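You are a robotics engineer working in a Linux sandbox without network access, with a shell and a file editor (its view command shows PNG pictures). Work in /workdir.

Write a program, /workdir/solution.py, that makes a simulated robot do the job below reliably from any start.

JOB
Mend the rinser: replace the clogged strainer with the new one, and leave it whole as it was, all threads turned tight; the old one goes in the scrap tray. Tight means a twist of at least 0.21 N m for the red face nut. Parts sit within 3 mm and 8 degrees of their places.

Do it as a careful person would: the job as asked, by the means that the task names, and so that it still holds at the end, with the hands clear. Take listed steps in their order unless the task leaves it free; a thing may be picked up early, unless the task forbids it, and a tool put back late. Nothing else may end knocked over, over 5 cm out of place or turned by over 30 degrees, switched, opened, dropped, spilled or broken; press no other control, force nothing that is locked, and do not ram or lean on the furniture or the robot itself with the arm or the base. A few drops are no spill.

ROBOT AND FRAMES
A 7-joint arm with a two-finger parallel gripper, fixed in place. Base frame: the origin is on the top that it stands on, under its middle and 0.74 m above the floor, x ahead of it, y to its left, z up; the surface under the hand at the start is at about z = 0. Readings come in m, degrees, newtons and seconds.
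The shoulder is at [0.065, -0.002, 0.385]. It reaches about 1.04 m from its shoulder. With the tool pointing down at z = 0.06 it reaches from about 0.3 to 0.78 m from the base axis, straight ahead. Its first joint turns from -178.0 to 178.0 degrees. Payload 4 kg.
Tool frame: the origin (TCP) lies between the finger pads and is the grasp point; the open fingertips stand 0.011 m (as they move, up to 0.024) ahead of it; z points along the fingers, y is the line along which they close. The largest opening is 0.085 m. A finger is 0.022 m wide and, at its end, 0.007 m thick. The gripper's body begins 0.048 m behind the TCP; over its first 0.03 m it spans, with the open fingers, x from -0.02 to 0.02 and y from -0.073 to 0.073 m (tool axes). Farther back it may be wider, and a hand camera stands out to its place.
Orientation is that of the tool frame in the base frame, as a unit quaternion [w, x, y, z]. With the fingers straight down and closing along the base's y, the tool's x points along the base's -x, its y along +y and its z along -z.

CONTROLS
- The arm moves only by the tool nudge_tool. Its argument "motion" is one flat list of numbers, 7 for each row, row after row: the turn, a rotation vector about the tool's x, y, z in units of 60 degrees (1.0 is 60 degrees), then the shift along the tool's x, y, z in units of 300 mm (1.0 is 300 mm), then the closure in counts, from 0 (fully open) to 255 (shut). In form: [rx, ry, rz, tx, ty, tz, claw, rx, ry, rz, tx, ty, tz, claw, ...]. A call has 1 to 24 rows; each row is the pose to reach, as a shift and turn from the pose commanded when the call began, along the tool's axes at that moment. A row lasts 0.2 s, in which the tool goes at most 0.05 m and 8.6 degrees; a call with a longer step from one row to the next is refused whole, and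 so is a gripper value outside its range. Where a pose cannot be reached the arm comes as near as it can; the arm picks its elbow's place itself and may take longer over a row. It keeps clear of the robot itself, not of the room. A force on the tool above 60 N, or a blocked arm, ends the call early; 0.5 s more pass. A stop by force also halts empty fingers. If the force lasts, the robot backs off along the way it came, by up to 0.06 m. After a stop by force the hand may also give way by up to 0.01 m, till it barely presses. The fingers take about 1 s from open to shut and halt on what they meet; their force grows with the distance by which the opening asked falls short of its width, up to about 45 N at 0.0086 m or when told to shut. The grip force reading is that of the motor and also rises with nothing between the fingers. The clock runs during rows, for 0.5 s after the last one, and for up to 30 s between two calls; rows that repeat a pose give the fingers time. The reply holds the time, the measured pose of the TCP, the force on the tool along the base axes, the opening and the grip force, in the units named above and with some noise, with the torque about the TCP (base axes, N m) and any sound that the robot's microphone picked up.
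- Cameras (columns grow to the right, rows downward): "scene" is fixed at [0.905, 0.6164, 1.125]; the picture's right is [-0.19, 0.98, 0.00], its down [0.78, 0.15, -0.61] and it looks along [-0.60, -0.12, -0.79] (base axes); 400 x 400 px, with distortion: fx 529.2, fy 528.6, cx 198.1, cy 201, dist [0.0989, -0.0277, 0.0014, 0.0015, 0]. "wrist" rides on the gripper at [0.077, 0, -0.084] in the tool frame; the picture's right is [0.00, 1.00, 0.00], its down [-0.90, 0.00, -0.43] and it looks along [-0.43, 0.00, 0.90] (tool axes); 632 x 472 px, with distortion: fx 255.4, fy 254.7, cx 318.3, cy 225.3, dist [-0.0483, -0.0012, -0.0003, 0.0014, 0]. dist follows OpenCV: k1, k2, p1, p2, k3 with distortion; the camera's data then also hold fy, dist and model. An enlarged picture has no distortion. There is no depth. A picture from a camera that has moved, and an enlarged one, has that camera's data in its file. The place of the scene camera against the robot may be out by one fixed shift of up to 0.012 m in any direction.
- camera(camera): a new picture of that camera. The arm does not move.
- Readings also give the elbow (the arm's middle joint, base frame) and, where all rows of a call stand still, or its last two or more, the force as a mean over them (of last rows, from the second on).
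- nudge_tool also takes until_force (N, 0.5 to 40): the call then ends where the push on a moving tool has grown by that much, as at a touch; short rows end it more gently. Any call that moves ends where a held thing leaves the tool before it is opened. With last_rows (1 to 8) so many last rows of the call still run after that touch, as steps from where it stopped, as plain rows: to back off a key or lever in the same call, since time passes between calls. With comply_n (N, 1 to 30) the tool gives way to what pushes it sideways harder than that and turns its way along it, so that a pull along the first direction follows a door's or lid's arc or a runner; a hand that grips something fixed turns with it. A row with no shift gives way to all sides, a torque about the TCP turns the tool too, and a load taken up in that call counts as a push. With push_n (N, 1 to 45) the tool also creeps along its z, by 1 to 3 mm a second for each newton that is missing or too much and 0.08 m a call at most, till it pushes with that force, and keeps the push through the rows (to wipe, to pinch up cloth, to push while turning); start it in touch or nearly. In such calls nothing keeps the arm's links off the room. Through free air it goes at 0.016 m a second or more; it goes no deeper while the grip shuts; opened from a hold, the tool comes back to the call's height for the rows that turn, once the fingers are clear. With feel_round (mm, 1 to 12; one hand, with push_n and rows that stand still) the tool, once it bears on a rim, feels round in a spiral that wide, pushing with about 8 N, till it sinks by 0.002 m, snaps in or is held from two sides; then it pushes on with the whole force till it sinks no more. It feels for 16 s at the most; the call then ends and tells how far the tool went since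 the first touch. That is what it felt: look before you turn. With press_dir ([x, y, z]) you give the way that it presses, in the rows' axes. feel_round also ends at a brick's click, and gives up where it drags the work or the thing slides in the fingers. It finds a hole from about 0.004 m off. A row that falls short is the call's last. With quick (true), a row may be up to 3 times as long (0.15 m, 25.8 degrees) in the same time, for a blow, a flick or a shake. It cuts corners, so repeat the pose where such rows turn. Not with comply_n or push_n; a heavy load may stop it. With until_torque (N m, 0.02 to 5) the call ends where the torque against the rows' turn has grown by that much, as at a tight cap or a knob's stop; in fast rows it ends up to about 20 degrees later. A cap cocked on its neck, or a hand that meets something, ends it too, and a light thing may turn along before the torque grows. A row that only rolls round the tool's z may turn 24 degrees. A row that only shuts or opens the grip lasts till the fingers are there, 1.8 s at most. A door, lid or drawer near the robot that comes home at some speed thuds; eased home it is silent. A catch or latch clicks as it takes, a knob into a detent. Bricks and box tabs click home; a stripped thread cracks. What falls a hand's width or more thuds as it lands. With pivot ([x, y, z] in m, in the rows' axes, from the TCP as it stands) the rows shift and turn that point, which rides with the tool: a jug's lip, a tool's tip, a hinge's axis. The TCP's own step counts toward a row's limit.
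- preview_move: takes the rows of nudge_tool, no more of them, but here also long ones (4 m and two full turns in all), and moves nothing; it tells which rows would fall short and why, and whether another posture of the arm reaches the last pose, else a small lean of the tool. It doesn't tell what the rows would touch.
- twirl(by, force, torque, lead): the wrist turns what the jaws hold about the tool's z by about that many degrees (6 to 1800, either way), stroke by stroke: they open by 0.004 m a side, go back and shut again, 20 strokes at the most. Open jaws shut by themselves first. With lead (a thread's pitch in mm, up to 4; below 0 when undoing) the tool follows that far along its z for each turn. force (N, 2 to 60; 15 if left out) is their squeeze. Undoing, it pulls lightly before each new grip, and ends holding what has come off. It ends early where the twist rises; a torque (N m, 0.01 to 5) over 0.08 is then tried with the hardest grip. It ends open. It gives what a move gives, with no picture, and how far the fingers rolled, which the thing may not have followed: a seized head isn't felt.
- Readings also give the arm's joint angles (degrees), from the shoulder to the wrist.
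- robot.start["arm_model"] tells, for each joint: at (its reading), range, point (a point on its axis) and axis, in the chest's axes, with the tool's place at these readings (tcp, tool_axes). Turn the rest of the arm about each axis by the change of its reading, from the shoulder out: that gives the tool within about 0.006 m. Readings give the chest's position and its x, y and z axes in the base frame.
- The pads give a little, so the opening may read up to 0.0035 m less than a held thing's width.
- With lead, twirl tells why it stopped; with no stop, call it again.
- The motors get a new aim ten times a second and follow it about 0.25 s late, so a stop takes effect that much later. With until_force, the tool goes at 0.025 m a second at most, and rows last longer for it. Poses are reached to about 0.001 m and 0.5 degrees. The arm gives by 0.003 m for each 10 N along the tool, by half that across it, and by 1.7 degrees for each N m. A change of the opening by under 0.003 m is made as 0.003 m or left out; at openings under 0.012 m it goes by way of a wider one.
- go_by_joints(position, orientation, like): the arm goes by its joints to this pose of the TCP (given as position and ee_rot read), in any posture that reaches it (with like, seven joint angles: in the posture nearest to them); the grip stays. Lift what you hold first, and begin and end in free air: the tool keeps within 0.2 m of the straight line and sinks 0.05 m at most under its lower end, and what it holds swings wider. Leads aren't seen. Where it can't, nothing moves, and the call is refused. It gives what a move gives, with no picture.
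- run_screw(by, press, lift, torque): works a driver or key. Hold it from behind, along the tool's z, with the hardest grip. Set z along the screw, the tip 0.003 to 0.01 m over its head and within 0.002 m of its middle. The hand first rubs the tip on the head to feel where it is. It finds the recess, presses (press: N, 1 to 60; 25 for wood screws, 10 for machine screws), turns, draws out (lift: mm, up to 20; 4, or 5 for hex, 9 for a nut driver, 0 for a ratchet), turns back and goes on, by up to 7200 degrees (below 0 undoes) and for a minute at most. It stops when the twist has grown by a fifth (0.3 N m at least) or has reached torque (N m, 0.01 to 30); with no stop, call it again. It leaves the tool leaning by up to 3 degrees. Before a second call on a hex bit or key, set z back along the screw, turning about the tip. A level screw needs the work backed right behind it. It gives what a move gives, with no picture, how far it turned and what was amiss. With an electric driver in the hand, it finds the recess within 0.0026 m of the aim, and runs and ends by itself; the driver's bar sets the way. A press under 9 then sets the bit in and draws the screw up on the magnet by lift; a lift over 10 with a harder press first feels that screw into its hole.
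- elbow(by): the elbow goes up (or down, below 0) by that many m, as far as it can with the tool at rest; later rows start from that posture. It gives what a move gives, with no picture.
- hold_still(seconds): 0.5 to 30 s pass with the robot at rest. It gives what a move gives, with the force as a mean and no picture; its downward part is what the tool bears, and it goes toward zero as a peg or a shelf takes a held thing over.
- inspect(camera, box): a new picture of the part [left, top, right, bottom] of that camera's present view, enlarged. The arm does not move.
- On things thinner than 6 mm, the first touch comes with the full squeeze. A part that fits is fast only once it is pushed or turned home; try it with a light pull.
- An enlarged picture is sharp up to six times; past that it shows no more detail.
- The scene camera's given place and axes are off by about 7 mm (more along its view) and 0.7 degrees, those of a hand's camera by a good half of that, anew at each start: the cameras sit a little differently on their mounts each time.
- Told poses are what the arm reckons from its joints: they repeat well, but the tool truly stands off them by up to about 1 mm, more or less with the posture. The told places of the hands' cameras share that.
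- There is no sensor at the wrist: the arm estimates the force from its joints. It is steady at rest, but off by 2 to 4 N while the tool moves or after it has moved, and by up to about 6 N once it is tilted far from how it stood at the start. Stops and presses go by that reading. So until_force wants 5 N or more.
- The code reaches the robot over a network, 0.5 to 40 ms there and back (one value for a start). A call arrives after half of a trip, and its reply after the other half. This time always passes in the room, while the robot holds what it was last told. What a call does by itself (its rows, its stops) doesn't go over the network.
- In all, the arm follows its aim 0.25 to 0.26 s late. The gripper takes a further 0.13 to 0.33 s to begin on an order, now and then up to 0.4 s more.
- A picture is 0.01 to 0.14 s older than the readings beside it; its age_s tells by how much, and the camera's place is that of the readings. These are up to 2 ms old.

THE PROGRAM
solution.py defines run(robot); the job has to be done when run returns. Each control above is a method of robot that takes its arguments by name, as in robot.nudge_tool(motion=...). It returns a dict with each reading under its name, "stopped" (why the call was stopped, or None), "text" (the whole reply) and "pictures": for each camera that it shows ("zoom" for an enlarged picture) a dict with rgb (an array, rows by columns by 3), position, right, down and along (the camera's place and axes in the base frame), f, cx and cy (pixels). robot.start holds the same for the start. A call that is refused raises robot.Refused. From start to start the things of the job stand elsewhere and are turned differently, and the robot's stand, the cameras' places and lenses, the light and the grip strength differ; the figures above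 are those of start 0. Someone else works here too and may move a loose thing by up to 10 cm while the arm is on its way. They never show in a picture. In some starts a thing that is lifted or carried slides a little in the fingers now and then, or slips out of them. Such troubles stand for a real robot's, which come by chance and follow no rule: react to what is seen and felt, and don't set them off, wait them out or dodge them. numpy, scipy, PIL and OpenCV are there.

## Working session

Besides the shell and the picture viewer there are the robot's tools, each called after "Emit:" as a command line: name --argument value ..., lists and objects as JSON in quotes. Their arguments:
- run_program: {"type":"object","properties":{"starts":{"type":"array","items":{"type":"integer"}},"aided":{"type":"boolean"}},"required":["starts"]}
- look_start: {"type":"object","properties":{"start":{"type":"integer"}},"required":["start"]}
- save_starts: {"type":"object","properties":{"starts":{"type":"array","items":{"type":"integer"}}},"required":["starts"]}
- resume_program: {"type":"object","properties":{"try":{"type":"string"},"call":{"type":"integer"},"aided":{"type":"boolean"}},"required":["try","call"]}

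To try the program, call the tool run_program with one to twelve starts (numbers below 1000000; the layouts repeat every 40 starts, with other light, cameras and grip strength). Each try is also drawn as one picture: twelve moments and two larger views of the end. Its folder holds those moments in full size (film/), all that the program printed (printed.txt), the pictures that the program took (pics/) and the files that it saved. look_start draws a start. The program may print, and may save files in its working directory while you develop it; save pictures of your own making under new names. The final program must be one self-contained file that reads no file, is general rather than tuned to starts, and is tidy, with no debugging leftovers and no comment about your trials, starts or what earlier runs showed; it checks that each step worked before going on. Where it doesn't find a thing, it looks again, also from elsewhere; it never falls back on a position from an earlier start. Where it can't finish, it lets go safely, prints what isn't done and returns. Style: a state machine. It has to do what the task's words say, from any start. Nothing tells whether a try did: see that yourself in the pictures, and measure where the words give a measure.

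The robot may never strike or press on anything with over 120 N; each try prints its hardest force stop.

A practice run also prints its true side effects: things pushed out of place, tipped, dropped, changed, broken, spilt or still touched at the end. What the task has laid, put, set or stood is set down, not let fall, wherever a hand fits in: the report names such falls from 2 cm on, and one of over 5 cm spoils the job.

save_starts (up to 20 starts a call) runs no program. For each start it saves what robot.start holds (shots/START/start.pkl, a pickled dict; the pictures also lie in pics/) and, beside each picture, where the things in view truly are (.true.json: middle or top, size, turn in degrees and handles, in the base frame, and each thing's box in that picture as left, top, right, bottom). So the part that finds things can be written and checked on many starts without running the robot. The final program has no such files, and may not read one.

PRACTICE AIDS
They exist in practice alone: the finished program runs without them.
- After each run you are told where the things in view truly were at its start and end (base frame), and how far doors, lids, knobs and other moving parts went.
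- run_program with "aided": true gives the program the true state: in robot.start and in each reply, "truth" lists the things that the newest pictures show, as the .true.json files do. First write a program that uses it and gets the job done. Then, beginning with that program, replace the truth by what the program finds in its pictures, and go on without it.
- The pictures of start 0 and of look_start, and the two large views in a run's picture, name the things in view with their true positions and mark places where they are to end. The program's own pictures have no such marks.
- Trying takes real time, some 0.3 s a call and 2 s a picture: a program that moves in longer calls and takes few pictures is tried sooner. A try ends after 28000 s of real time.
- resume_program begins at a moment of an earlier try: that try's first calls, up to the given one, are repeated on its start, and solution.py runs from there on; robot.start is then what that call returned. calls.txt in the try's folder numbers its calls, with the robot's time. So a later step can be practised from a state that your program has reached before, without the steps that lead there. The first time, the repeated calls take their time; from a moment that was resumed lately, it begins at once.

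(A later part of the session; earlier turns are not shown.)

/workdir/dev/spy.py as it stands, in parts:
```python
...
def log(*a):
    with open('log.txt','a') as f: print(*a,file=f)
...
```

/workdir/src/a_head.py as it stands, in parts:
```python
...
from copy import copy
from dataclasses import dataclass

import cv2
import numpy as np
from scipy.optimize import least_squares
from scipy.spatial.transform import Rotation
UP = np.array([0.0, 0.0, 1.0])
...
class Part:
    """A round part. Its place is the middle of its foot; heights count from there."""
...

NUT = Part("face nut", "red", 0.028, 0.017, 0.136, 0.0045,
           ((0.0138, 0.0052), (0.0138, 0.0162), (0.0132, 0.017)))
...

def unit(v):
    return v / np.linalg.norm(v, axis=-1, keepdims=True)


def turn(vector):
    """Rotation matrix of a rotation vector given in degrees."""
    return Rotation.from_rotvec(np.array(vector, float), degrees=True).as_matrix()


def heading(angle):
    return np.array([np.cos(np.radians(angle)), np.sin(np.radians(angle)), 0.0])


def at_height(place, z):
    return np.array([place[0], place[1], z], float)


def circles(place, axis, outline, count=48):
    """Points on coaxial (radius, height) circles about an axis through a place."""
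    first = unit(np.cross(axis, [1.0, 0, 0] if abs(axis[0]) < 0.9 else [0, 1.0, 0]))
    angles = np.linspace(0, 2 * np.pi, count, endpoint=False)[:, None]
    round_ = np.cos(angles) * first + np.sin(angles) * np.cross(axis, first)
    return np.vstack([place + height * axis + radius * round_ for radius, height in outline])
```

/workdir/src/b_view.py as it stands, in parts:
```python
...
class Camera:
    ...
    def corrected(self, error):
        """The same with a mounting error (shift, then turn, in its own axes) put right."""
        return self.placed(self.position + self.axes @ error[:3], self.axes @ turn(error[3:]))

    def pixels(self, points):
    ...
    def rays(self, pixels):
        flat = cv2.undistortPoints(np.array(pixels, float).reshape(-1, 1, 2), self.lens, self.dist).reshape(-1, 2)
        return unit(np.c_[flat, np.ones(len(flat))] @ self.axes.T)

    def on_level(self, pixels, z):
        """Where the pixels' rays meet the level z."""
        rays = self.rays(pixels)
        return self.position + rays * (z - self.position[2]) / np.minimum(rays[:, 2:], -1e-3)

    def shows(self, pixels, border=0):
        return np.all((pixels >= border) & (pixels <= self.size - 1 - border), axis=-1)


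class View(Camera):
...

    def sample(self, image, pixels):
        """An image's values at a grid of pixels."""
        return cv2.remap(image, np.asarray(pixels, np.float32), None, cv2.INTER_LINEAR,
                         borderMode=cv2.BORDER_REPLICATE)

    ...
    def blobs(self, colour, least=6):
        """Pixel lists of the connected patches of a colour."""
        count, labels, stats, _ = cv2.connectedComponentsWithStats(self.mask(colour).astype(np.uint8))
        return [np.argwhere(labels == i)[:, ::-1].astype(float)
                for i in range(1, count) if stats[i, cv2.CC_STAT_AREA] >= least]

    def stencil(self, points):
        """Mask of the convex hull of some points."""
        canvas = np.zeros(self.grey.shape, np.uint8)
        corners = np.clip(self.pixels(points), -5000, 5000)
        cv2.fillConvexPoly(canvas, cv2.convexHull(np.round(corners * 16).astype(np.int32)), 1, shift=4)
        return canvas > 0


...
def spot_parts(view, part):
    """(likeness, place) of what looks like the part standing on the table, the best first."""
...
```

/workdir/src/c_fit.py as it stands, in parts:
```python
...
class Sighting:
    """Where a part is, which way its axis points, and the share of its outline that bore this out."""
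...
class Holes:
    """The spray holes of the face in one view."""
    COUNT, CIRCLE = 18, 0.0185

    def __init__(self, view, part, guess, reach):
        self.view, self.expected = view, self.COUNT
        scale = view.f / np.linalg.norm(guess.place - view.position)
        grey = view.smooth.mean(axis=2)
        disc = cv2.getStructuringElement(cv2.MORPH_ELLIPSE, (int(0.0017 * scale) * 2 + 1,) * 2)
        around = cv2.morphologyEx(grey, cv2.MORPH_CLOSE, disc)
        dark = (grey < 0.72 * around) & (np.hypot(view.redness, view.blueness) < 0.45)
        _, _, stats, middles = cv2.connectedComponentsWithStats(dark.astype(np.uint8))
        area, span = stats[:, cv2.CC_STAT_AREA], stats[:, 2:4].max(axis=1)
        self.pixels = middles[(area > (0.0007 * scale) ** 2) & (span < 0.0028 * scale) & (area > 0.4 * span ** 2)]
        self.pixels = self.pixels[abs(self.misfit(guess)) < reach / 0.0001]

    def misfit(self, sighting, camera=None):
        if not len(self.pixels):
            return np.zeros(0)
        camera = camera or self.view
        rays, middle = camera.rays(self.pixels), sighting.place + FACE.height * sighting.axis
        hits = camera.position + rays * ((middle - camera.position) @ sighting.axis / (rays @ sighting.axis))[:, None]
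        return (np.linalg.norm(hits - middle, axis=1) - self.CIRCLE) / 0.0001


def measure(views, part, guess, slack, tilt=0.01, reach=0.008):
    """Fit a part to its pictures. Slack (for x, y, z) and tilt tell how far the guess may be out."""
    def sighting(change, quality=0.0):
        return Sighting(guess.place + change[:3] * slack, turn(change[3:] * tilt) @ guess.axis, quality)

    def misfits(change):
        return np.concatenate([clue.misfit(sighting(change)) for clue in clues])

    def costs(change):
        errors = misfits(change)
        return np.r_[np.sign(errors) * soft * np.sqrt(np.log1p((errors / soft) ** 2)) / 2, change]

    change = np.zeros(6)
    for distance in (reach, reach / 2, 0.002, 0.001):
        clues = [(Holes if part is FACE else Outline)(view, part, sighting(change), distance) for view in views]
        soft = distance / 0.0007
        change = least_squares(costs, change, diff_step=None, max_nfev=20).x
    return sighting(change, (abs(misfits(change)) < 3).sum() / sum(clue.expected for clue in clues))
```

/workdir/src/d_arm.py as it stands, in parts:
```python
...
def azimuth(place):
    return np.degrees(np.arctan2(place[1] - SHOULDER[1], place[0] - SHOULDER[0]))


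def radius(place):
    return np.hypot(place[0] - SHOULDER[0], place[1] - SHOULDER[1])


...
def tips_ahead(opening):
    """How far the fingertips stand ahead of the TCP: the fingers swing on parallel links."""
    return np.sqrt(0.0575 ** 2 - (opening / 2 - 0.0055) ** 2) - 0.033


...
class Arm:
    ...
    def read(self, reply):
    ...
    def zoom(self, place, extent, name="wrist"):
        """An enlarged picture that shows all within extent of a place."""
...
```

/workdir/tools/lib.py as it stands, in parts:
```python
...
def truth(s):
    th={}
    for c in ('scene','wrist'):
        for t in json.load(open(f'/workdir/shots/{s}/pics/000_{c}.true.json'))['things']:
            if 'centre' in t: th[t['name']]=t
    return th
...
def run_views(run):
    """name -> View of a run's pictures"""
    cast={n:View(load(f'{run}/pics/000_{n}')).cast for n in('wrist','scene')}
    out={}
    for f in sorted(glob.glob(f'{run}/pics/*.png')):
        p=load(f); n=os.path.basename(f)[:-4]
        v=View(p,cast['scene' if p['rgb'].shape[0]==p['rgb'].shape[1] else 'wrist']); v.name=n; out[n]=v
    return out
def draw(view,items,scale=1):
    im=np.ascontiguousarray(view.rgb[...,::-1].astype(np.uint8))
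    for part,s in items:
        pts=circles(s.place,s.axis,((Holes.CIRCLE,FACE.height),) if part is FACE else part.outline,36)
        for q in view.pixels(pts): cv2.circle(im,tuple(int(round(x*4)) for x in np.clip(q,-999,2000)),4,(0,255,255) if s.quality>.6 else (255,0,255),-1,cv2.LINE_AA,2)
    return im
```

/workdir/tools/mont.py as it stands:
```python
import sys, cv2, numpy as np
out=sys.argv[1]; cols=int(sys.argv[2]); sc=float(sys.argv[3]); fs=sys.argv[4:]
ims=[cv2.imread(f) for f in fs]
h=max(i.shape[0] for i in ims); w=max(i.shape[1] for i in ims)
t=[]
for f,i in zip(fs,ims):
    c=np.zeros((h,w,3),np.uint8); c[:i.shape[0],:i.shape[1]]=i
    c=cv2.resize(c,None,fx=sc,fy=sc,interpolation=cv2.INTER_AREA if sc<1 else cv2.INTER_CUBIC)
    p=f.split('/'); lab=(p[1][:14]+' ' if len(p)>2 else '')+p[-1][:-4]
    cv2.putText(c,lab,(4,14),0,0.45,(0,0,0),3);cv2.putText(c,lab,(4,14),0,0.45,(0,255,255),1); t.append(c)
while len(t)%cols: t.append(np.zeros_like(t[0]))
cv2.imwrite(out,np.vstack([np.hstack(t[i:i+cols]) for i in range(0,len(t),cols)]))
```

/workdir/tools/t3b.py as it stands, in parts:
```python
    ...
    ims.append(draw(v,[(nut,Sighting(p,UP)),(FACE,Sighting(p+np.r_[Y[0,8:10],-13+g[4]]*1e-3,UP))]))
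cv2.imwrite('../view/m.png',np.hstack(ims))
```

```bash
cd /workdir/tools && cat > t4.py <<'E'
from lib import *
for s in range(40):
    t=truth(s); c=np.array(t['red face nut']['centre'])[:2]
    f=lambda n: np.array(t[n]['centre'])[:2] if n in t else np.array([np.nan]*2)
    n=f('new strainer'); tr=f('scrap tray'); yaw=t['red face nut']['yaw']
    R=turn(-yaw*UP)[:2,:2]
    print(s,'r%.2f az%.0f yaw%.0f'%(radius(c),azimuth(c),yaw),'| new d%.3f r%.2f az%.0f'%(np.linalg.norm(n-c),radius(n),azimuth(n)),(R@(n-c)).round(2),'| tray d%.2f r%.2f az%.0f'%(np.linalg.norm(tr-c),radius(tr),azimuth(tr)),(R@(tr-c)).round(2),'n-t %.2f'%np.linalg.norm(n-tr))
E
python3 t4.py; cd ..; python3 tools/mont.py view/m.png 4 0.98 runs/014_start{0,2,18,30}/pics/03[123]_zoom.png 2>/dev/null; python3 - <<'E'
import cv2,glob,numpy as np
ims=[cv2.imread(f) for s in (0,2,18,30,36,5,26,1) for f in sorted(glob.glob(f'/workdir/runs/014_start{s}/pics/*zoom.png'))]
ims=[i for i in ims if i.shape[0]==i.shape[1]]
cv2.imwrite('/workdir/view/m.png',np.vstack([np.hstack(ims[:4]),np.hstack(ims[4:8])]))
E
```

```text
0 r0.62 az72 yaw45 | new d0.134 r0.76 az74 [0.11 0.08] | tray d0.28 r0.39 az89 [-0.28 -0.01] n-t 0.40
1 r0.68 az79 yaw45 | new d0.146 r0.79 az72 [ 0.14 -0.02] | tray d0.28 r0.46 az98 [-0.28 -0.01] n-t 0.42
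2 r0.53 az-84 yaw135 | new d0.125 r0.46 az-97 [0.12 0.03] | tray dnan rnan aznan [nan nan] n-t nan
3 r0.69 az74 yaw45 | new d0.174 r0.52 az76 [-0.16 -0.06] | tray dnan rnan aznan [nan nan] n-t nan
4 r0.49 az55 yaw-90 | new d0.171 r0.59 az70 [-0.16 -0.07] | tray dnan rnan aznan [nan nan] n-t nan
5 r0.65 az76 yaw45 | new d0.084 r0.72 az80 [0.03 0.08] | tray d0.28 r0.43 az94 [-0.28 -0.01] n-t 0.32
6 r0.60 az35 yaw0 | new d0.188 r0.68 az20 [ 0.15 -0.11] | tray d0.28 r0.39 az58 [-0.28 -0.01] n-t 0.44
7 r0.63 az72 yaw45 | new d0.174 r0.78 az65 [ 0.17 -0.01] | tray d0.28 r0.39 az89 [-0.28 -0.01] n-t 0.45
8 r0.65 az76 yaw45 | new d0.110 r0.74 az71 [ 0.11 -0.  ] | tray d0.28 r0.43 az94 [-0.28 -0.01] n-t 0.39
9 r0.46 az5 yaw-135 | new d0.120 r0.52 az18 [-0.1  -0.06] | tray dnan rnan aznan [nan nan] n-t nan
10 r0.64 az32 yaw0 | new d0.254 r0.68 az10 [ 0.13 -0.22] | tray dnan rnan aznan [nan nan] n-t nan
11 r0.62 az72 yaw45 | new d0.125 r0.69 az62 [ 0.1  -0.08] | tray d0.28 r0.39 az89 [-0.28 -0.01] n-t 0.38
12 r0.61 az78 yaw45 | new d0.131 r0.71 az71 [ 0.13 -0.02] | tray dnan rnan aznan [nan nan] n-t nan
13 r0.57 az31 yaw0 | new d0.237 r0.79 az24 [0.24 0.03] | tray d0.28 r0.35 az53 [-0.28 -0.01] n-t 0.52
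14 r0.65 az76 yaw45 | new d0.133 r0.55 az84 [-0.13  0.02] | tray dnan rnan aznan [nan nan] n-t nan
15 r0.61 az78 yaw45 | new d0.124 r0.73 az78 [0.1  0.07] | tray dnan rnan aznan [nan nan] n-t nan
16 r0.53 az33 yaw0 | new d0.085 r0.44 az31 [-0.06 -0.06] | tray dnan rnan aznan [nan nan] n-t nan
17 r0.68 az79 yaw45 | new d0.139 r0.65 az68 [ 0.04 -0.13] | tray d0.28 r0.46 az98 [-0.28 -0.01] n-t 0.34
18 r0.66 az26 yaw0 | new d0.194 r0.83 az20 [ 0.19 -0.01] | tray d0.28 r0.42 az42 [-0.28 -0.01] n-t 0.47
19 r0.49 az55 yaw-90 | new d0.285 r0.37 az19 [0.28 0.06] | tray dnan rnan aznan [nan nan] n-t nan
20 r0.68 az79 yaw45 | new d0.206 r0.75 az64 [ 0.16 -0.14] | tray d0.28 r0.46 az98 [-0.28 -0.01] n-t 0.45
21 r0.68 az79 yaw45 | new d0.135 r0.80 az75 [0.13 0.02] | tray d0.28 r0.46 az98 [-0.28 -0.01] n-t 0.41
22 r0.41 az16 yaw-180 | new d0.168 r0.45 az38 [ 0.04 -0.16] | tray dnan rnan aznan [nan nan] n-t nan
23 r0.46 az5 yaw-135 | new d0.243 r0.34 az-25 [0.24 0.02] | tray d0.28 r0.70 az21 [-0.28 -0.01] n-t 0.52
24 r0.46 az5 yaw-135 | new d0.137 r0.37 az-8 [ 0.14 -0.01] | tray d0.28 r0.70 az21 [-0.28 -0.01] n-t 0.42
25 r0.60 az35 yaw0 | new d0.160 r0.73 az27 [ 0.16 -0.01] | tray dnan rnan aznan [nan nan] n-t nan
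26 r0.69 az74 yaw45 | new d0.131 r0.71 az63 [ 0.07 -0.11] | tray d0.28 r0.46 az90 [-0.28 -0.01] n-t 0.36
27 r0.68 az79 yaw45 | new d0.216 r0.61 az61 [ 0.03 -0.21] | tray d0.28 r0.46 az98 [-0.28 -0.01] n-t 0.37
28 r0.61 az78 yaw45 | new d0.215 r0.80 az71 [0.21 0.02] | tray dnan rnan aznan [nan nan] n-t nan
29 r0.62 az72 yaw45 | new d0.097 r0.58 az64 [-0.  -0.1] | tray d0.28 r0.39 az89 [-0.28 -0.01] n-t 0.29
30 r0.46 az5 yaw-135 | new d0.202 r0.48 az-19 [0.15 0.14] | tray dnan rnan aznan [nan nan] n-t nan
31 r0.65 az76 yaw45 | new d0.198 r0.84 az71 [0.19 0.04] | tray d0.28 r0.43 az94 [-0.28 -0.01] n-t 0.48
32 r0.60 az35 yaw0 | new d0.151 r0.59 az20 [ 0.07 -0.14] | tray d0.28 r0.39 az58 [-0.28 -0.01] n-t 0.37
33 r0.65 az76 yaw45 | new d0.208 r0.76 az61 [ 0.17 -0.12] | tray d0.28 r0.43 az94 [-0.28 -0.01] n-t 0.46
34 r0.65 az76 yaw45 | new d0.205 r0.81 az66 [ 0.2  -0.04] | tray d0.28 r0.43 az94 [-0.28 -0.01] n-t 0.48
35 r0.65 az76 yaw45 | new d0.156 r0.51 az82 [-0.15 -0.03] | tray dnan rnan aznan [nan nan] n-t nan
36 r0.59 az24 yaw0 | new d0.102 r0.51 az18 [-0.06 -0.08] | tray d0.28 r0.35 az41 [-0.28 -0.01] n-t 0.23
37 r0.51 az63 yaw-90 | new d0.128 r0.60 az72 [-0.12 -0.04] | tray dnan rnan aznan [nan nan] n-t nan
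38 r0.65 az76 yaw45 | new d0.157 r0.74 az65 [ 0.14 -0.08] | tray dnan rnan aznan [nan nan] n-t nan
39 r0.54 az77 yaw45 | new d0.278 r0.60 az49 [ 0.14 -0.24] | tray d0.12 r0.52 az64 [ 0.03 -0.12] n-t 0.16
```

View /workdir/view/m.png

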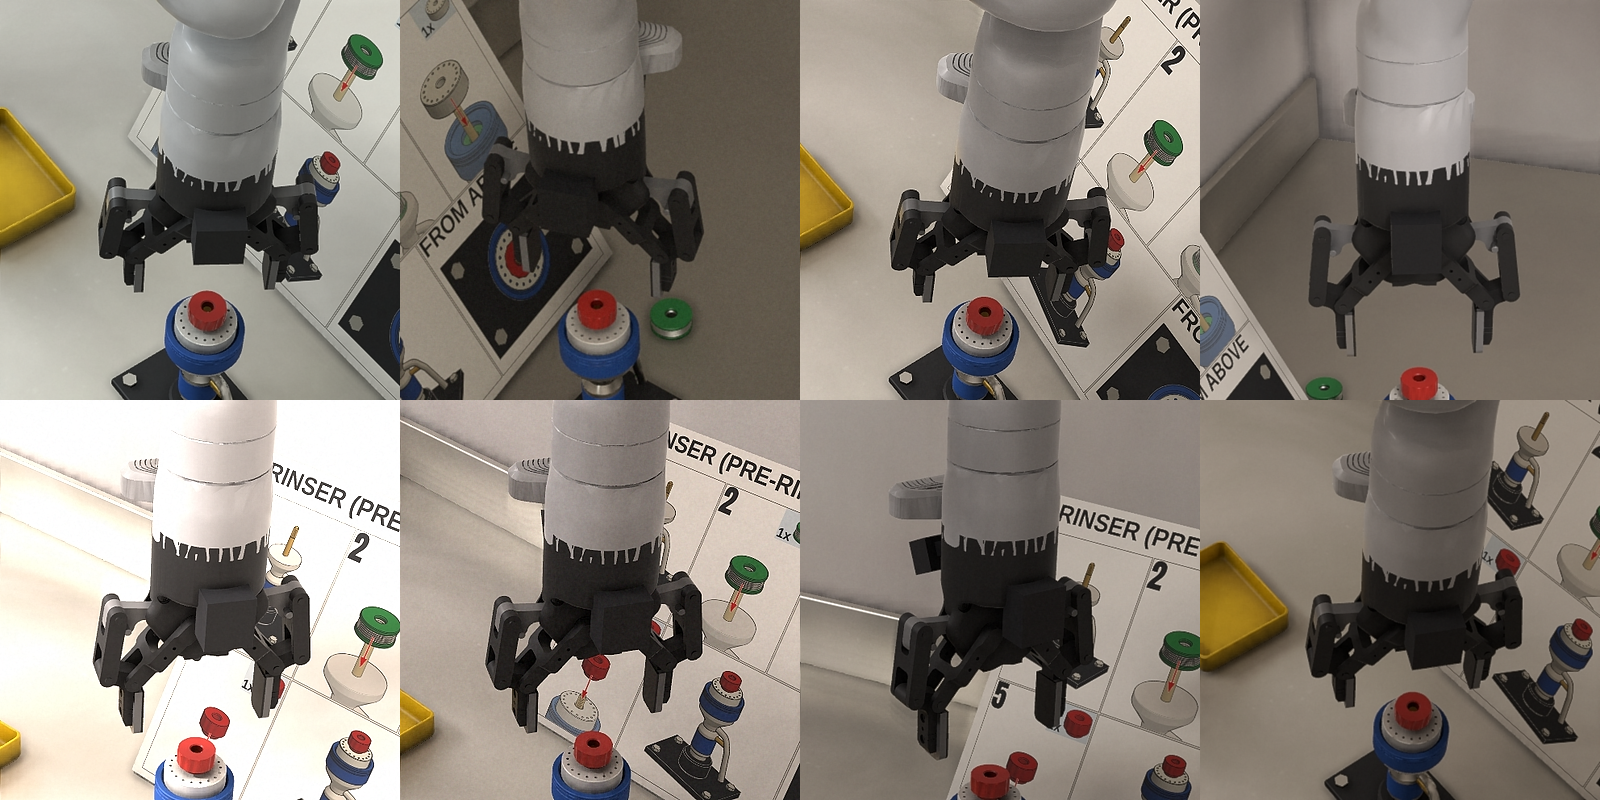

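```bash
cd /workdir && python3 tools/mont.py view/m.png 4 1.0 shots/{13,19,23,28,31,30,10,39}/pics/000_scene.png
```

```text
(no output)
```

View /workdir/view/m.png

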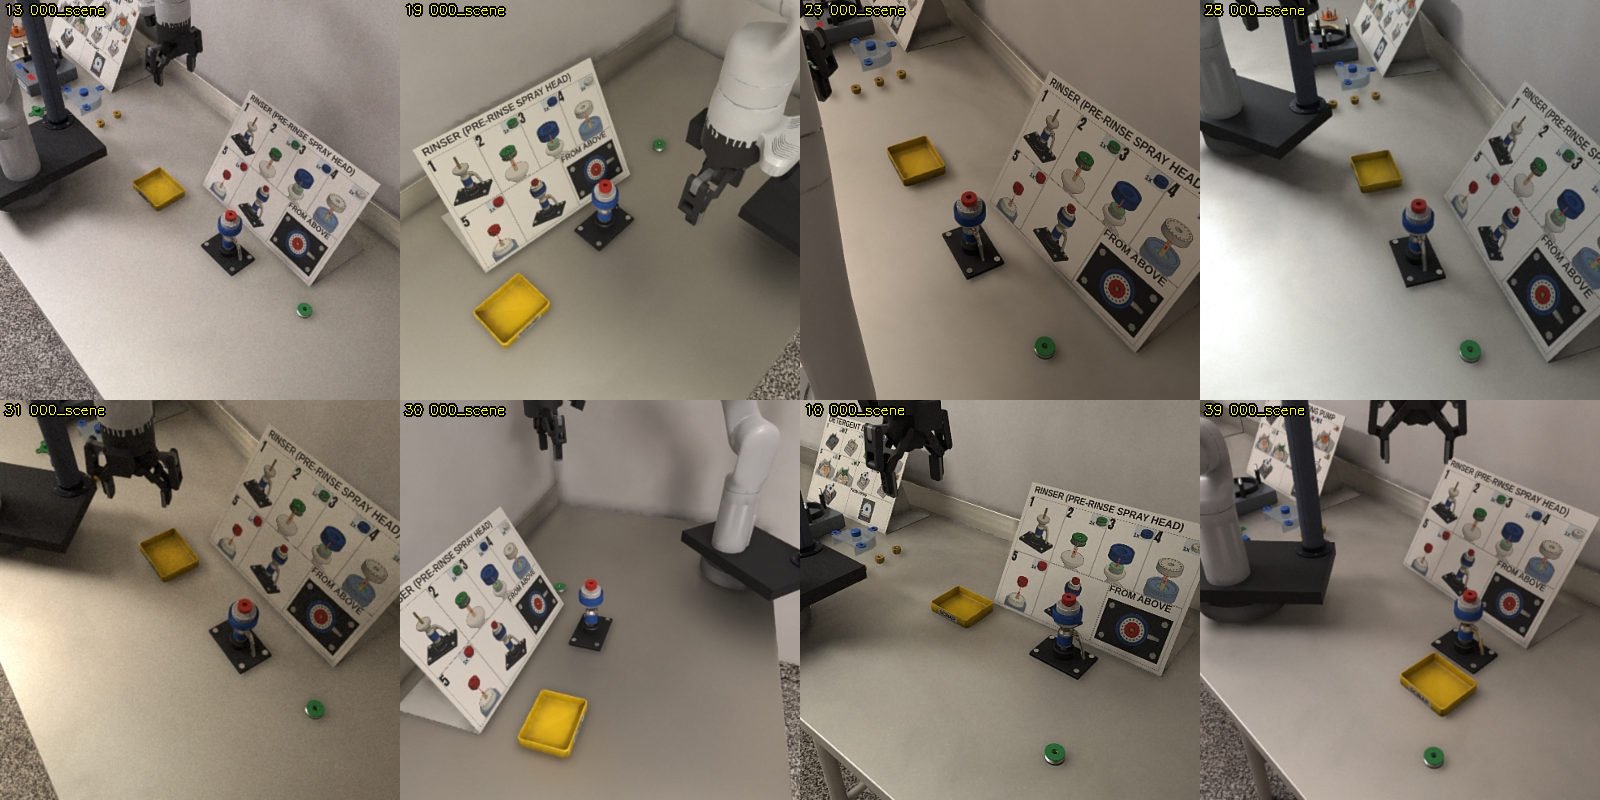

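```bash
cd /workdir/tools && cat > t5.py <<'E'
from lib import *
import time, itertools
def feature_cloud(views):
    sift=cv2.SIFT_create(contrastThreshold=.02); found=[]
    for v in views:
        keys,looks=sift.detectAndCompute(v.grey.astype(np.uint8),None)
        found.append((v.position,v.rays([k.pt for k in keys]),looks))
    cloud=[]
    for (pa,ra,la),(pb,rb,lb) in itertools.combinations(found,2):
        pairs=np.array([(m.queryIdx,m.trainIdx) for m,n in cv2.BFMatcher().knnMatch(la,lb,k=2) if m.distance<.75*n.distance]).reshape(-1,2)
        a,b=ra[pairs[:,0]],rb[pairs[:,1]]; n=np.cross(a,b); nn=(n*n).sum(1)
        ta=(np.cross(pb-pa,b)*n).sum(1)/nn; tb=(np.cross(pb-pa,a)*n).sum(1)/nn
        A=pa+a*ta[:,None]; B=pb+b*tb[:,None]
        ok=(nn>.07**2)&(ta>.1)&(tb>.1)&(np.linalg.norm(A-B,axis=1)<.002)
        cloud.append((A+B)[ok]/2)
    return np.vstack(cloud)
E={0:[4,.66,-7.98,-.11,.14,.12],1:[.95,-1.94,-2.23,.18,.28,-.08],2:[-2.19,.82,4.4,.17,.14,-.09],5:[-.41,1.5,-14.72,.3,.19,-.07],18:[2.07,.76,-4.48,-.18,-.54,-.37],26:[1.12,1.09,4.41,-.18,-.17,-.08],30:[1.51,-.54,-7.34,-.3,-.16,.03],36:[2.26,-1.7,10.96,-.35,-.07,0]}
E={k:np.array(v)*[1e-3,1e-3,1e-3,1,1,1] for k,v in E.items()}
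TL={0:(.06,.714,47),1:(.042,.838,48),2:(.029,-.7,141),5:(.077,.797,47),18:(.667,.478,-10),26:(.208,.877,35),30:(.757,-.017,-137),36:(.681,.414,-2)}
if __name__=='__main__':
  for s in E:
    V=run_views(f'/workdir/runs/014_start{s}'); c=at_height(truth(s)['red face nut']['centre'],0)
    vs=[v.corrected(E[s]) for n,v in V.items() if 'wrist' in n and n!='000_wrist']
    t=time.time(); P=feature_cloud(vs); d=np.linalg.norm((P-c)[:,:2],axis=1)
    P=P[(P[:,2]>.012)&(P[:,2]<.28)&(d>.09)&(d<.5)]
    Q=(P-np.r_[TL[s][:2],0])@turn(TL[s][2]*UP)
    A=np.c_[np.ones(len(Q)),Q[:,2],Q[:,0]]; w=abs(Q[:,1]+.0965-.72*Q[:,2])<.02
    for k in range(4):
        x=np.linalg.lstsq(A[w],Q[w,1],rcond=None)[0]; w=abs(A@x-Q[:,1])<.005
    print(s,len(P),w.sum(),x.round(3),'x range',np.percentile(Q[w,0],[0,1,99,100]).round(3),'z',Q[w,2].max().round(3),round(time.time()-t,1))
E
python3 t5.py
```

```text
0 1656 1535 [-0.097  0.557  0.008] x range [-0.206 -0.187  0.181  0.201] z 0.168 0.4
1 1195 960 [-0.096  0.563  0.003] x range [-0.203 -0.193  0.181  0.199] z 0.162 0.4
2 1797 1662 [-0.096  0.561 -0.001] x range [-0.196 -0.153  0.188  0.199] z 0.221 0.5
5 1495 1320 [-0.097  0.563 -0.007] x range [-0.206 -0.19   0.183  0.194] z 0.173 0.4
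18 1933 1797 [-0.097  0.569 -0.002] x range [-0.202 -0.167  0.19   0.213] z 0.192 0.4
26 1437 1252 [-0.096  0.563  0.005] x range [-0.205 -0.198  0.149  0.183] z 0.176 0.4
30 1552 1384 [-0.097  0.563  0.002] x range [-0.198 -0.142  0.197  0.203] z 0.187 0.5
36 1571 1444 [-0.096  0.566 -0.003] x range [-0.206 -0.193  0.181  0.202] z 0.191 0.5
```

```bash
cd /workdir && cat > src/e_room.py <<'E'


# ---------------------------------------------------------------- the room

def feature_cloud(views):
    """Points in space, from the features that two of the views have in common."""
    sift, found, cloud = cv2.SIFT_create(contrastThreshold=0.02), [], [np.zeros((0, 3))]
    for view in views:
        keys, looks = sift.detectAndCompute(view.grey.astype(np.uint8), None)
        if len(keys) > 2:
            found.append((view.position, view.rays([key.pt for key in keys]), looks))
    for (here, rays, looks), (there, other_rays, other_looks) in combinations(found, 2):
        pairs = np.array([(best.queryIdx, best.trainIdx)
                          for best, second in cv2.BFMatcher().knnMatch(looks, other_looks, k=2)
                          if best.distance < 0.75 * second.distance], int).reshape(-1, 2)
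        a, b = rays[pairs[:, 0]], other_rays[pairs[:, 1]]
        across = np.cross(a, b)
        parallax = np.linalg.norm(across, axis=1, keepdims=True) + 1e-9
        on_a = here + a * (np.cross(there - here, b) * across).sum(axis=1, keepdims=True) / parallax ** 2
        on_b = there + b * (np.cross(there - here, a) * across).sum(axis=1, keepdims=True) / parallax ** 2
        cloud.append(on_a[(parallax[:, 0] > 0.07) & (np.linalg.norm(on_a - on_b, axis=1) < 0.002)])
    return np.vstack(cloud)


@dataclass(frozen=True, eq=False)
class Leaflet:
    """The leaning board with the instructions, as a wedge. Its axes are along, backward and up."""
    axes: np.ndarray
    foot: float
    ends: tuple
    WIDTH, DEPTH, HEIGHT, SLOPE = 0.42, 0.195, 0.268, 0.563

    @classmethod
    def find(cls, views, rinser):
        cloud = feature_cloud(views)
        away = np.linalg.norm(cloud[:, :2] - rinser[:2], axis=1)
        cloud = cloud[(cloud[:, 2] > 0.012) & (cloud[:, 2] < cls.HEIGHT) & (away > 0.09) & (away < 0.5)]
        best = (60, None, None)
        for angle in np.arange(0, 360, 0.5):
            feet = cloud @ (heading(angle + 90) - cls.SLOPE * UP)
            counts, edges = np.histogram(feet, 1000, (-1.5, 1.5))
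            counts = counts[1:] + counts[:-1]
            if counts.max() > best[0]:
                best = (counts.max(), angle, edges[np.argmax(counts) + 1])
        _, angle, foot = best
        if angle is None:
            return None
        along, back, up = (cloud @ turn(angle * UP)).T
        first, last = np.percentile(along[abs(back - cls.SLOPE * up - foot) < 0.004], [0.2, 99.8])
        unseen = max(cls.WIDTH - (last - first), 0.01)
        return cls(turn(angle * UP), foot, (first - unseen, last + unseen))

    def distance(self, points):
        along, back, up = (points @ self.axes).T
        front = (self.foot + self.SLOPE * up - back) / np.hypot(1, self.SLOPE)
        return np.max([front, back - self.foot - self.DEPTH, up - self.HEIGHT,
                       self.ends[0] - along, along - self.ends[1]], axis=0)


def hand_points(opening):
    """Points on the outside of the fingers, the gripper, its camera and the wrist, in the tool frame."""
    def slab(xs, half_width, z):
        return [(x, y, z) for x in xs for y in np.linspace(-half_width, half_width, 7)]

    half = opening / 2
    fingers = [(x, side * (half + thickness), z) for x in (-0.011, 0.011) for side in (-1, 1)
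               for thickness, z in ((0.008, tips_ahead(opening)), (0.010, 0.0), (0.015, -0.02), (0.028, -0.035))]
    knuckles = [point for z in (-0.048, -0.07, -0.09, -0.11) for point in slab((-0.02, 0.02), 0.073, z)]
    camera = [point for z in (-0.065, -0.095, -0.125) for point in slab((0.05, 0.075, 0.1), 0.024, z)]
    module = slab((-0.06, -0.09), 0.045, -0.18)
    wrist = circles(np.zeros(3), UP, [(0.04, -0.085), (0.042, -0.11)] + [(0.047, -z) for z in (0.14, 0.2, 0.3)], 12)
    return np.vstack([fingers, knuckles, camera, module, wrist])


def is_bare(view, place, extent):
    """Whether the view shows nothing but plain table within extent of a place."""
    disc = circles(at_height(place, 0), UP, ((extent, 0.0),))
    if not view.shows(view.pixels(disc), 3).all():
        return False
    return view.busy[view.stencil(disc)].mean() < 0.004


def spot_trays(view):
    """(likeness, place, heading of the long side) of what looks like the scrap tray, the best first."""
    found = []
    for blob in view.blobs("yellow", 150):
        points = view.on_level(cv2.convexHull(blob.astype(np.float32)), TRAY_SIZE[2] * 0.7)
        middle, sides, angle = cv2.minAreaRect((points[:, :2] * 1000).astype(np.float32))
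        misfit = np.linalg.norm(np.sort(sides)[::-1] / 1000 - TRAY_SIZE[:2])
        found.append((1 - misfit / 0.1, at_height(np.array(middle) / 1000, 0), angle + 90 * (sides[0] < sides[1])))
    return sorted(found, key=lambda item: -item[0])


class Room:
    """What stands on the table, as far as it is known."""
    RINSER_POSTS = ((0.075, 0.012), (0.055, 0.085), (0.03, 0.127), (0.015, 0.154))

    def __init__(self, rinser):
        self.rinser = rinser
        self.leaflet = None
        self.tray = None
        self.loose = {}     # part: its last sighting
        self.views = []

    def posts(self, leave_out=()):
        """Upright cylinders (place, radius, height) that enclose the things."""
        posts = [] if "rinser" in leave_out else [(self.rinser, *size) for size in self.RINSER_POSTS]
        if self.tray is not None and "tray" not in leave_out:
            posts.append((self.tray, np.hypot(*TRAY_SIZE[:2]) / 2, TRAY_SIZE[2]))
        return posts + [(seen.place, part.width / 2, seen.place[2] + 0.032)
                        for part, seen in self.loose.items() if part not in leave_out]

    def clearance(self, points, leave_out=()):
        gaps = [np.maximum(np.linalg.norm(points[:, :2] - place[:2], axis=1) - size, points[:, 2] - top).min()
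                for place, size, top in self.posts(leave_out)]
        return min(gaps + [self.leaflet.distance(points).min() if self.leaflet else 1.0])

    def is_printed(self, view, place):
        """Whether what seems to lie at a place is in truth a drawing on the leaflet."""
        sight = np.linspace(place + 0.007 * UP, view.position, 200)
        return self.leaflet is not None and self.leaflet.distance(sight).min() < 0
E
python3 - <<'E'
p='/workdir/src/b_view.py'; s=open(p).read()
s=s.replace('''    def sample(self''','''    @cached_property
    def busy(self):
        """Pixels that can't be plain table: edges, strong colours and dark things."""
        shade = np.log(cv2.GaussianBlur(self.grey, (0, 0), 1.3) + 25)
        edges = abs(shade - cv2.GaussianBlur(shade, (0, 0), 3)) > 0.025
        return edges | (np.hypot(self.redness, self.blueness) > 0.3) | (self.grey < 0.3 * np.median(self.grey))

    def sample(self''',1)
open(p,'w').write(s)
p='/workdir/src/a_head.py'; s=open(p).read()
s=s.replace('from dataclasses import dataclass\n','from dataclasses import dataclass\nfrom enum import Enum, auto\nfrom functools import cached_property\nfrom itertools import combinations, product\n')
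a=s.index('NUT = Part'); b=s.index('\n\ndef unit')
s=s[:a]+'''NUT = Part("face nut", "red", 0.028, 0.017, 0.1356, 0.0048,
           ((0.01343, 0.0044), (0.0136, 0.0162), (0.01286, 0.017)))
FACE = Part("spray face", "white", 0.045, 0.013, 0.1226, 0.005,
            ((0.0225, 0.0), (0.0225, 0.013)))
RING = Part("bumper ring", "blue", 0.058, 0.021, 0.1052, 0.004,
            ((0.028, 0.0), (0.029, 0.001), (0.029, 0.020), (0.028, 0.021)))
OLD = Part("clogged strainer", "brown", 0.034, 0.014, 0.1052, 0.0025,
           ((0.017, 0.0), (0.017, 0.014)))
NEW = Part("new strainer", "green", 0.034, 0.014, 0.1052, 0.0025,
           ((0.017, 0.0), (0.017, 0.014)))
STEM = Part("stem's tip", "brass", 0.008, 0.0, 0.1465, 0.0,
            ((0.004, -0.006), (0.004, -0.0008), (0.0032, 0.0)))
TRAY_SIZE = np.array([0.12, 0.10, 0.025])
TRAY_FLOOR = 0.004
PITCH = 0.00125
'''+s[b:]
open(p,'w').write(s)
p='/workdir/src/c_fit.py'; s=open(p).read()
s=s.replace('COUNT, CIRCLE = 18, 0.0185','COUNT, CIRCLE, LEVEL = 18, 0.0182, 0.0125').replace('sighting.place + FACE.height * sighting.axis','sighting.place + self.LEVEL * sighting.axis').replace('diff_step=None, ','')
s+='''

def calibrate(views, stem):
    """The hand camera's mounting error and the stem's place, from views of the closed rinser."""
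    def costs(change):
        gaps = [camera.position + camera.axes @ local - at_height(stem[:2] + change[6:], FACE.seat)
                for camera, local in ((view.corrected(change[:6]), local) for view, local in seen)]
        return np.r_[np.ravel(gaps) / 0.0004, change[:6] / [0.003, 0.003, 0.008, 0.25, 0.25, 0.25]]

    change = np.zeros(8)
    for slack in (0.01, 0.003):
        seen = []
        for view in views:
            camera = view.corrected(change[:6])
            nut = measure([camera], NUT, Sighting(at_height(stem[:2] + change[6:], NUT.seat), UP), slack)
            face = measure([camera], FACE, Sighting(at_height(nut.place, nut.place[2] + FACE.seat - NUT.seat), UP),
                           0.002, reach=0.003)
            if nut.quality > 0.5 and face.quality > 0.4:
                seen.append((view, (face.place - camera.position) @ camera.axes))
        if len(seen) < 3:
            return None
        change = least_squares(costs, change, x_scale="jac", loss="soft_l1", f_scale=2).x
    return change[:6], at_height(stem[:2] + change[6:], 0)
'''
open(p,'w').write(s)
E
cd tools; sed -i 's/((Holes.CIRCLE,FACE.height),)/((Holes.CIRCLE,Holes.LEVEL),)/' lib.py; cat > t6.py <<'E'
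from lib import *
import time
ims=[]
for s in (0,1,2,5,18,26,30,36):
    V=run_views(f'/workdir/runs/014_start{s}'); T=truth(s); c=at_height(T['red face nut']['centre'],0)
    t=time.time(); zs=[v for n,v in V.items() if 'zoom' in n and v.size[0]!=v.size[1]]
    err,p=calibrate(zs[:6],c+[.003,-.002,0]); err2,p2=calibrate(zs[:9],c)
    print(s,(err*[1e3,1e3,1e3,1,1,1]).round(2),((p-c)*1e3).round(2)[:2],'|',(err2*[1e3,1e3,1e3,1,1,1]).round(2),((p2-c)*1e3).round(2)[:2],round(time.time()-t,1))
    vs=[v.corrected(err) for n,v in V.items() if 'wrist' in n and n!='000_wrist']
    room=Room(p); room.leaflet=L=Leaflet.find(vs,p)
    tr=sorted([x for v in vs for x in spot_trays(v)],key=lambda x:-x[0])[:3]
    ne=sorted([x for v in vs for x in spot_parts(v,NEW) if not room.is_printed(v,x[1])],key=lambda x:-x[0])
    n=np.array(T['new strainer']['centre'])
    print('   leaf w',round(L.ends[1]-L.ends[0],3),'tray',[(round(a,2),b[:2].round(3).tolist(),round(c_)) for a,b,c_ in tr],'new',[(round(a,2),round(np.linalg.norm((b-n)[:2])*1e3)) for a,b in ne[:9]])
    v=vs[0]; im=np.ascontiguousarray(v.rgb[...,::-1].astype(np.uint8)); im[v.busy]=im[v.busy]//2+np.array([100,0,100],np.uint8)
    for x in np.arange(-.3,.31,.03):
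        for y in np.arange(-.3,.31,.03):
            q=p+[x,y,0]; k=sum(is_bare(w,q,.05) and not room.is_printed(w,q) for w in vs)
            if k: cv2.circle(im,tuple(np.clip(v.pixels(q)[0],-99,999).astype(int).tolist()),3,(0,200,0) if k>=2 else (0,200,255),-1)
    ims.append(cv2.resize(im,None,fx=.62,fy=.62,interpolation=cv2.INTER_AREA))
cv2.imwrite('../view/m.png',np.vstack([np.hstack(ims[:4]),np.hstack(ims[4:])]))
E
python3 t6.py 2>&1 | sed 's/np.float64//g'
```

```text
0 [ 4.22  0.36 -7.71 -0.14  0.09  0.07] [ 0.01 -0.29] | [ 4.08  0.53 -7.68 -0.11  0.11  0.13] [ 0.08 -0.31] 3.4
   leaf w 0.451 tray [((0.94), [0.062, 0.387], 45), ((0.92), [0.064, 0.388], 45), ((0.89), [0.064, 0.389], 45)] new [((0.86), 2), ((0.8), 2), ((0.78), 1), ((0.77), 2), ((0.73), 2), ((0.71), 2), ((0.63), 1432), ((0.41), 1331), ((0.39), 1435)]
1 [ 1.99 -1.83 -1.87  0.24 -0.   -0.11] [ 0.06 -0.34] | [ 1.64 -2.12 -1.93  0.17  0.08 -0.12] [-0.04 -0.37] 3.3
   leaf w 0.442 tray [((0.96), [-0.009, 0.458], 45), ((0.91), [-0.004, 0.462], 45), ((0.89), [-0.004, 0.463], 45)] new [((0.87), 2), ((0.83), 4), ((0.81), 1), ((0.79), 1332), ((0.78), 2), ((0.78), 4), ((0.75), 2), ((0.75), 2), ((0.41), 1120)]
2 [-1.99  0.61  4.61  0.13  0.08 -0.08] [0.46 0.33] | [-2.1   0.4   4.65  0.09  0.11 -0.11] [0.53 0.3 ] 3.2
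   leaf w 0.468 tray [((0.88), [0.317, -0.713], 135), ((0.85), [0.313, -0.711], 135), ((0.83), [0.316, -0.711], 135)] new [((0.93), 2), ((0.92), 2), ((0.91), 2), ((0.85), 1), ((0.85), 3), ((0.84), 3), ((0.82), 2), ((0.59), 1263), ((0.55), 1143)]
5 [ -0.06   1.21 -14.4    0.24   0.1   -0.06] [0.75 0.52] | [ -0.27   0.95 -14.43   0.18   0.15  -0.06] [0.71 0.51] 2.9
   leaf w 0.455 tray [((0.96), [0.028, 0.424], 45), ((0.92), [0.031, 0.426], 45), ((0.9), [0.031, 0.427], 45)] new [((0.92), 2), ((0.89), 2), ((0.87), 1), ((0.87), 1), ((0.83), 1), ((0.72), 1463), ((0.49), 1346), ((0.42), 1343), ((0.36), 11)]
18 [ 0.66  1.42 -4.18  0.03 -0.2  -0.13] [-0.21 -0.32] | [ 1.34  1.04 -4.21 -0.06 -0.34 -0.27] [-0.24 -0.23] 3.1
   leaf w 0.442 tray [((0.97), [0.37, 0.283], 0), ((0.91), [0.369, 0.281], 179), ((0.89), [0.375, 0.281], 1)] new [((0.79), 3), ((0.78), 2), ((0.76), 3), ((0.74), 2), ((0.69), 1330), ((0.59), 1334), ((0.49), 8), ((0.34), 994), ((0.33), 890)]
26 [0.27 1.78 4.87 0.05 0.06 0.01] [ 0.18 -0.31] | [ 0.63  1.32  4.78 -0.07 -0.02  0.01] [ 0.23 -0.35] 3.6
   leaf w 0.467 tray [((0.98), [0.061, 0.46], 45), ((0.91), [0.064, 0.459], 45), ((0.9), [0.068, 0.463], 46)] new [((0.9), 1), ((0.86), 2), ((0.86), 2), ((0.82), 2), ((0.78), 0), ((0.78), 1), ((0.76), 0), ((0.5), 849), ((0.33), 741)]
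30 [ 1.85  0.4  -7.02 -0.05 -0.26  0.04] [0.8  0.71] | [ 1.54 -0.46 -7.1  -0.25 -0.18  0.  ] [0.72 0.81] 3.7
   leaf w 0.454 tray [((0.9), [0.712, 0.241], 46), ((0.88), [0.712, 0.247], 45), ((0.86), [0.709, 0.242], 45)] new [((0.82), 5), ((0.78), 4), ((0.77), 3), ((0.76), 4), ((0.72), 4), ((0.63), 1467), ((0.61), 5), ((0.56), 5), ((0.51), 1370)]
36 [ 1.92 -1.15 11.12 -0.18  0.02  0.01] [ 1.13 -0.59] | [ 2.21 -1.67 11.17 -0.3  -0.05  0.01] [ 1.14 -0.63] 4.3
   leaf w 0.441 tray [((0.95), [0.321, 0.231], 1), ((0.91), [0.321, 0.228], 0), ((0.89), [0.327, 0.23], 0)] new [((0.91), 2), ((0.87), 2), ((0.86), 1), ((0.82), 1), ((0.82), 0), ((0.81), 3), ((0.72), 2), ((0.24), 749), ((0.23), 524)]
```

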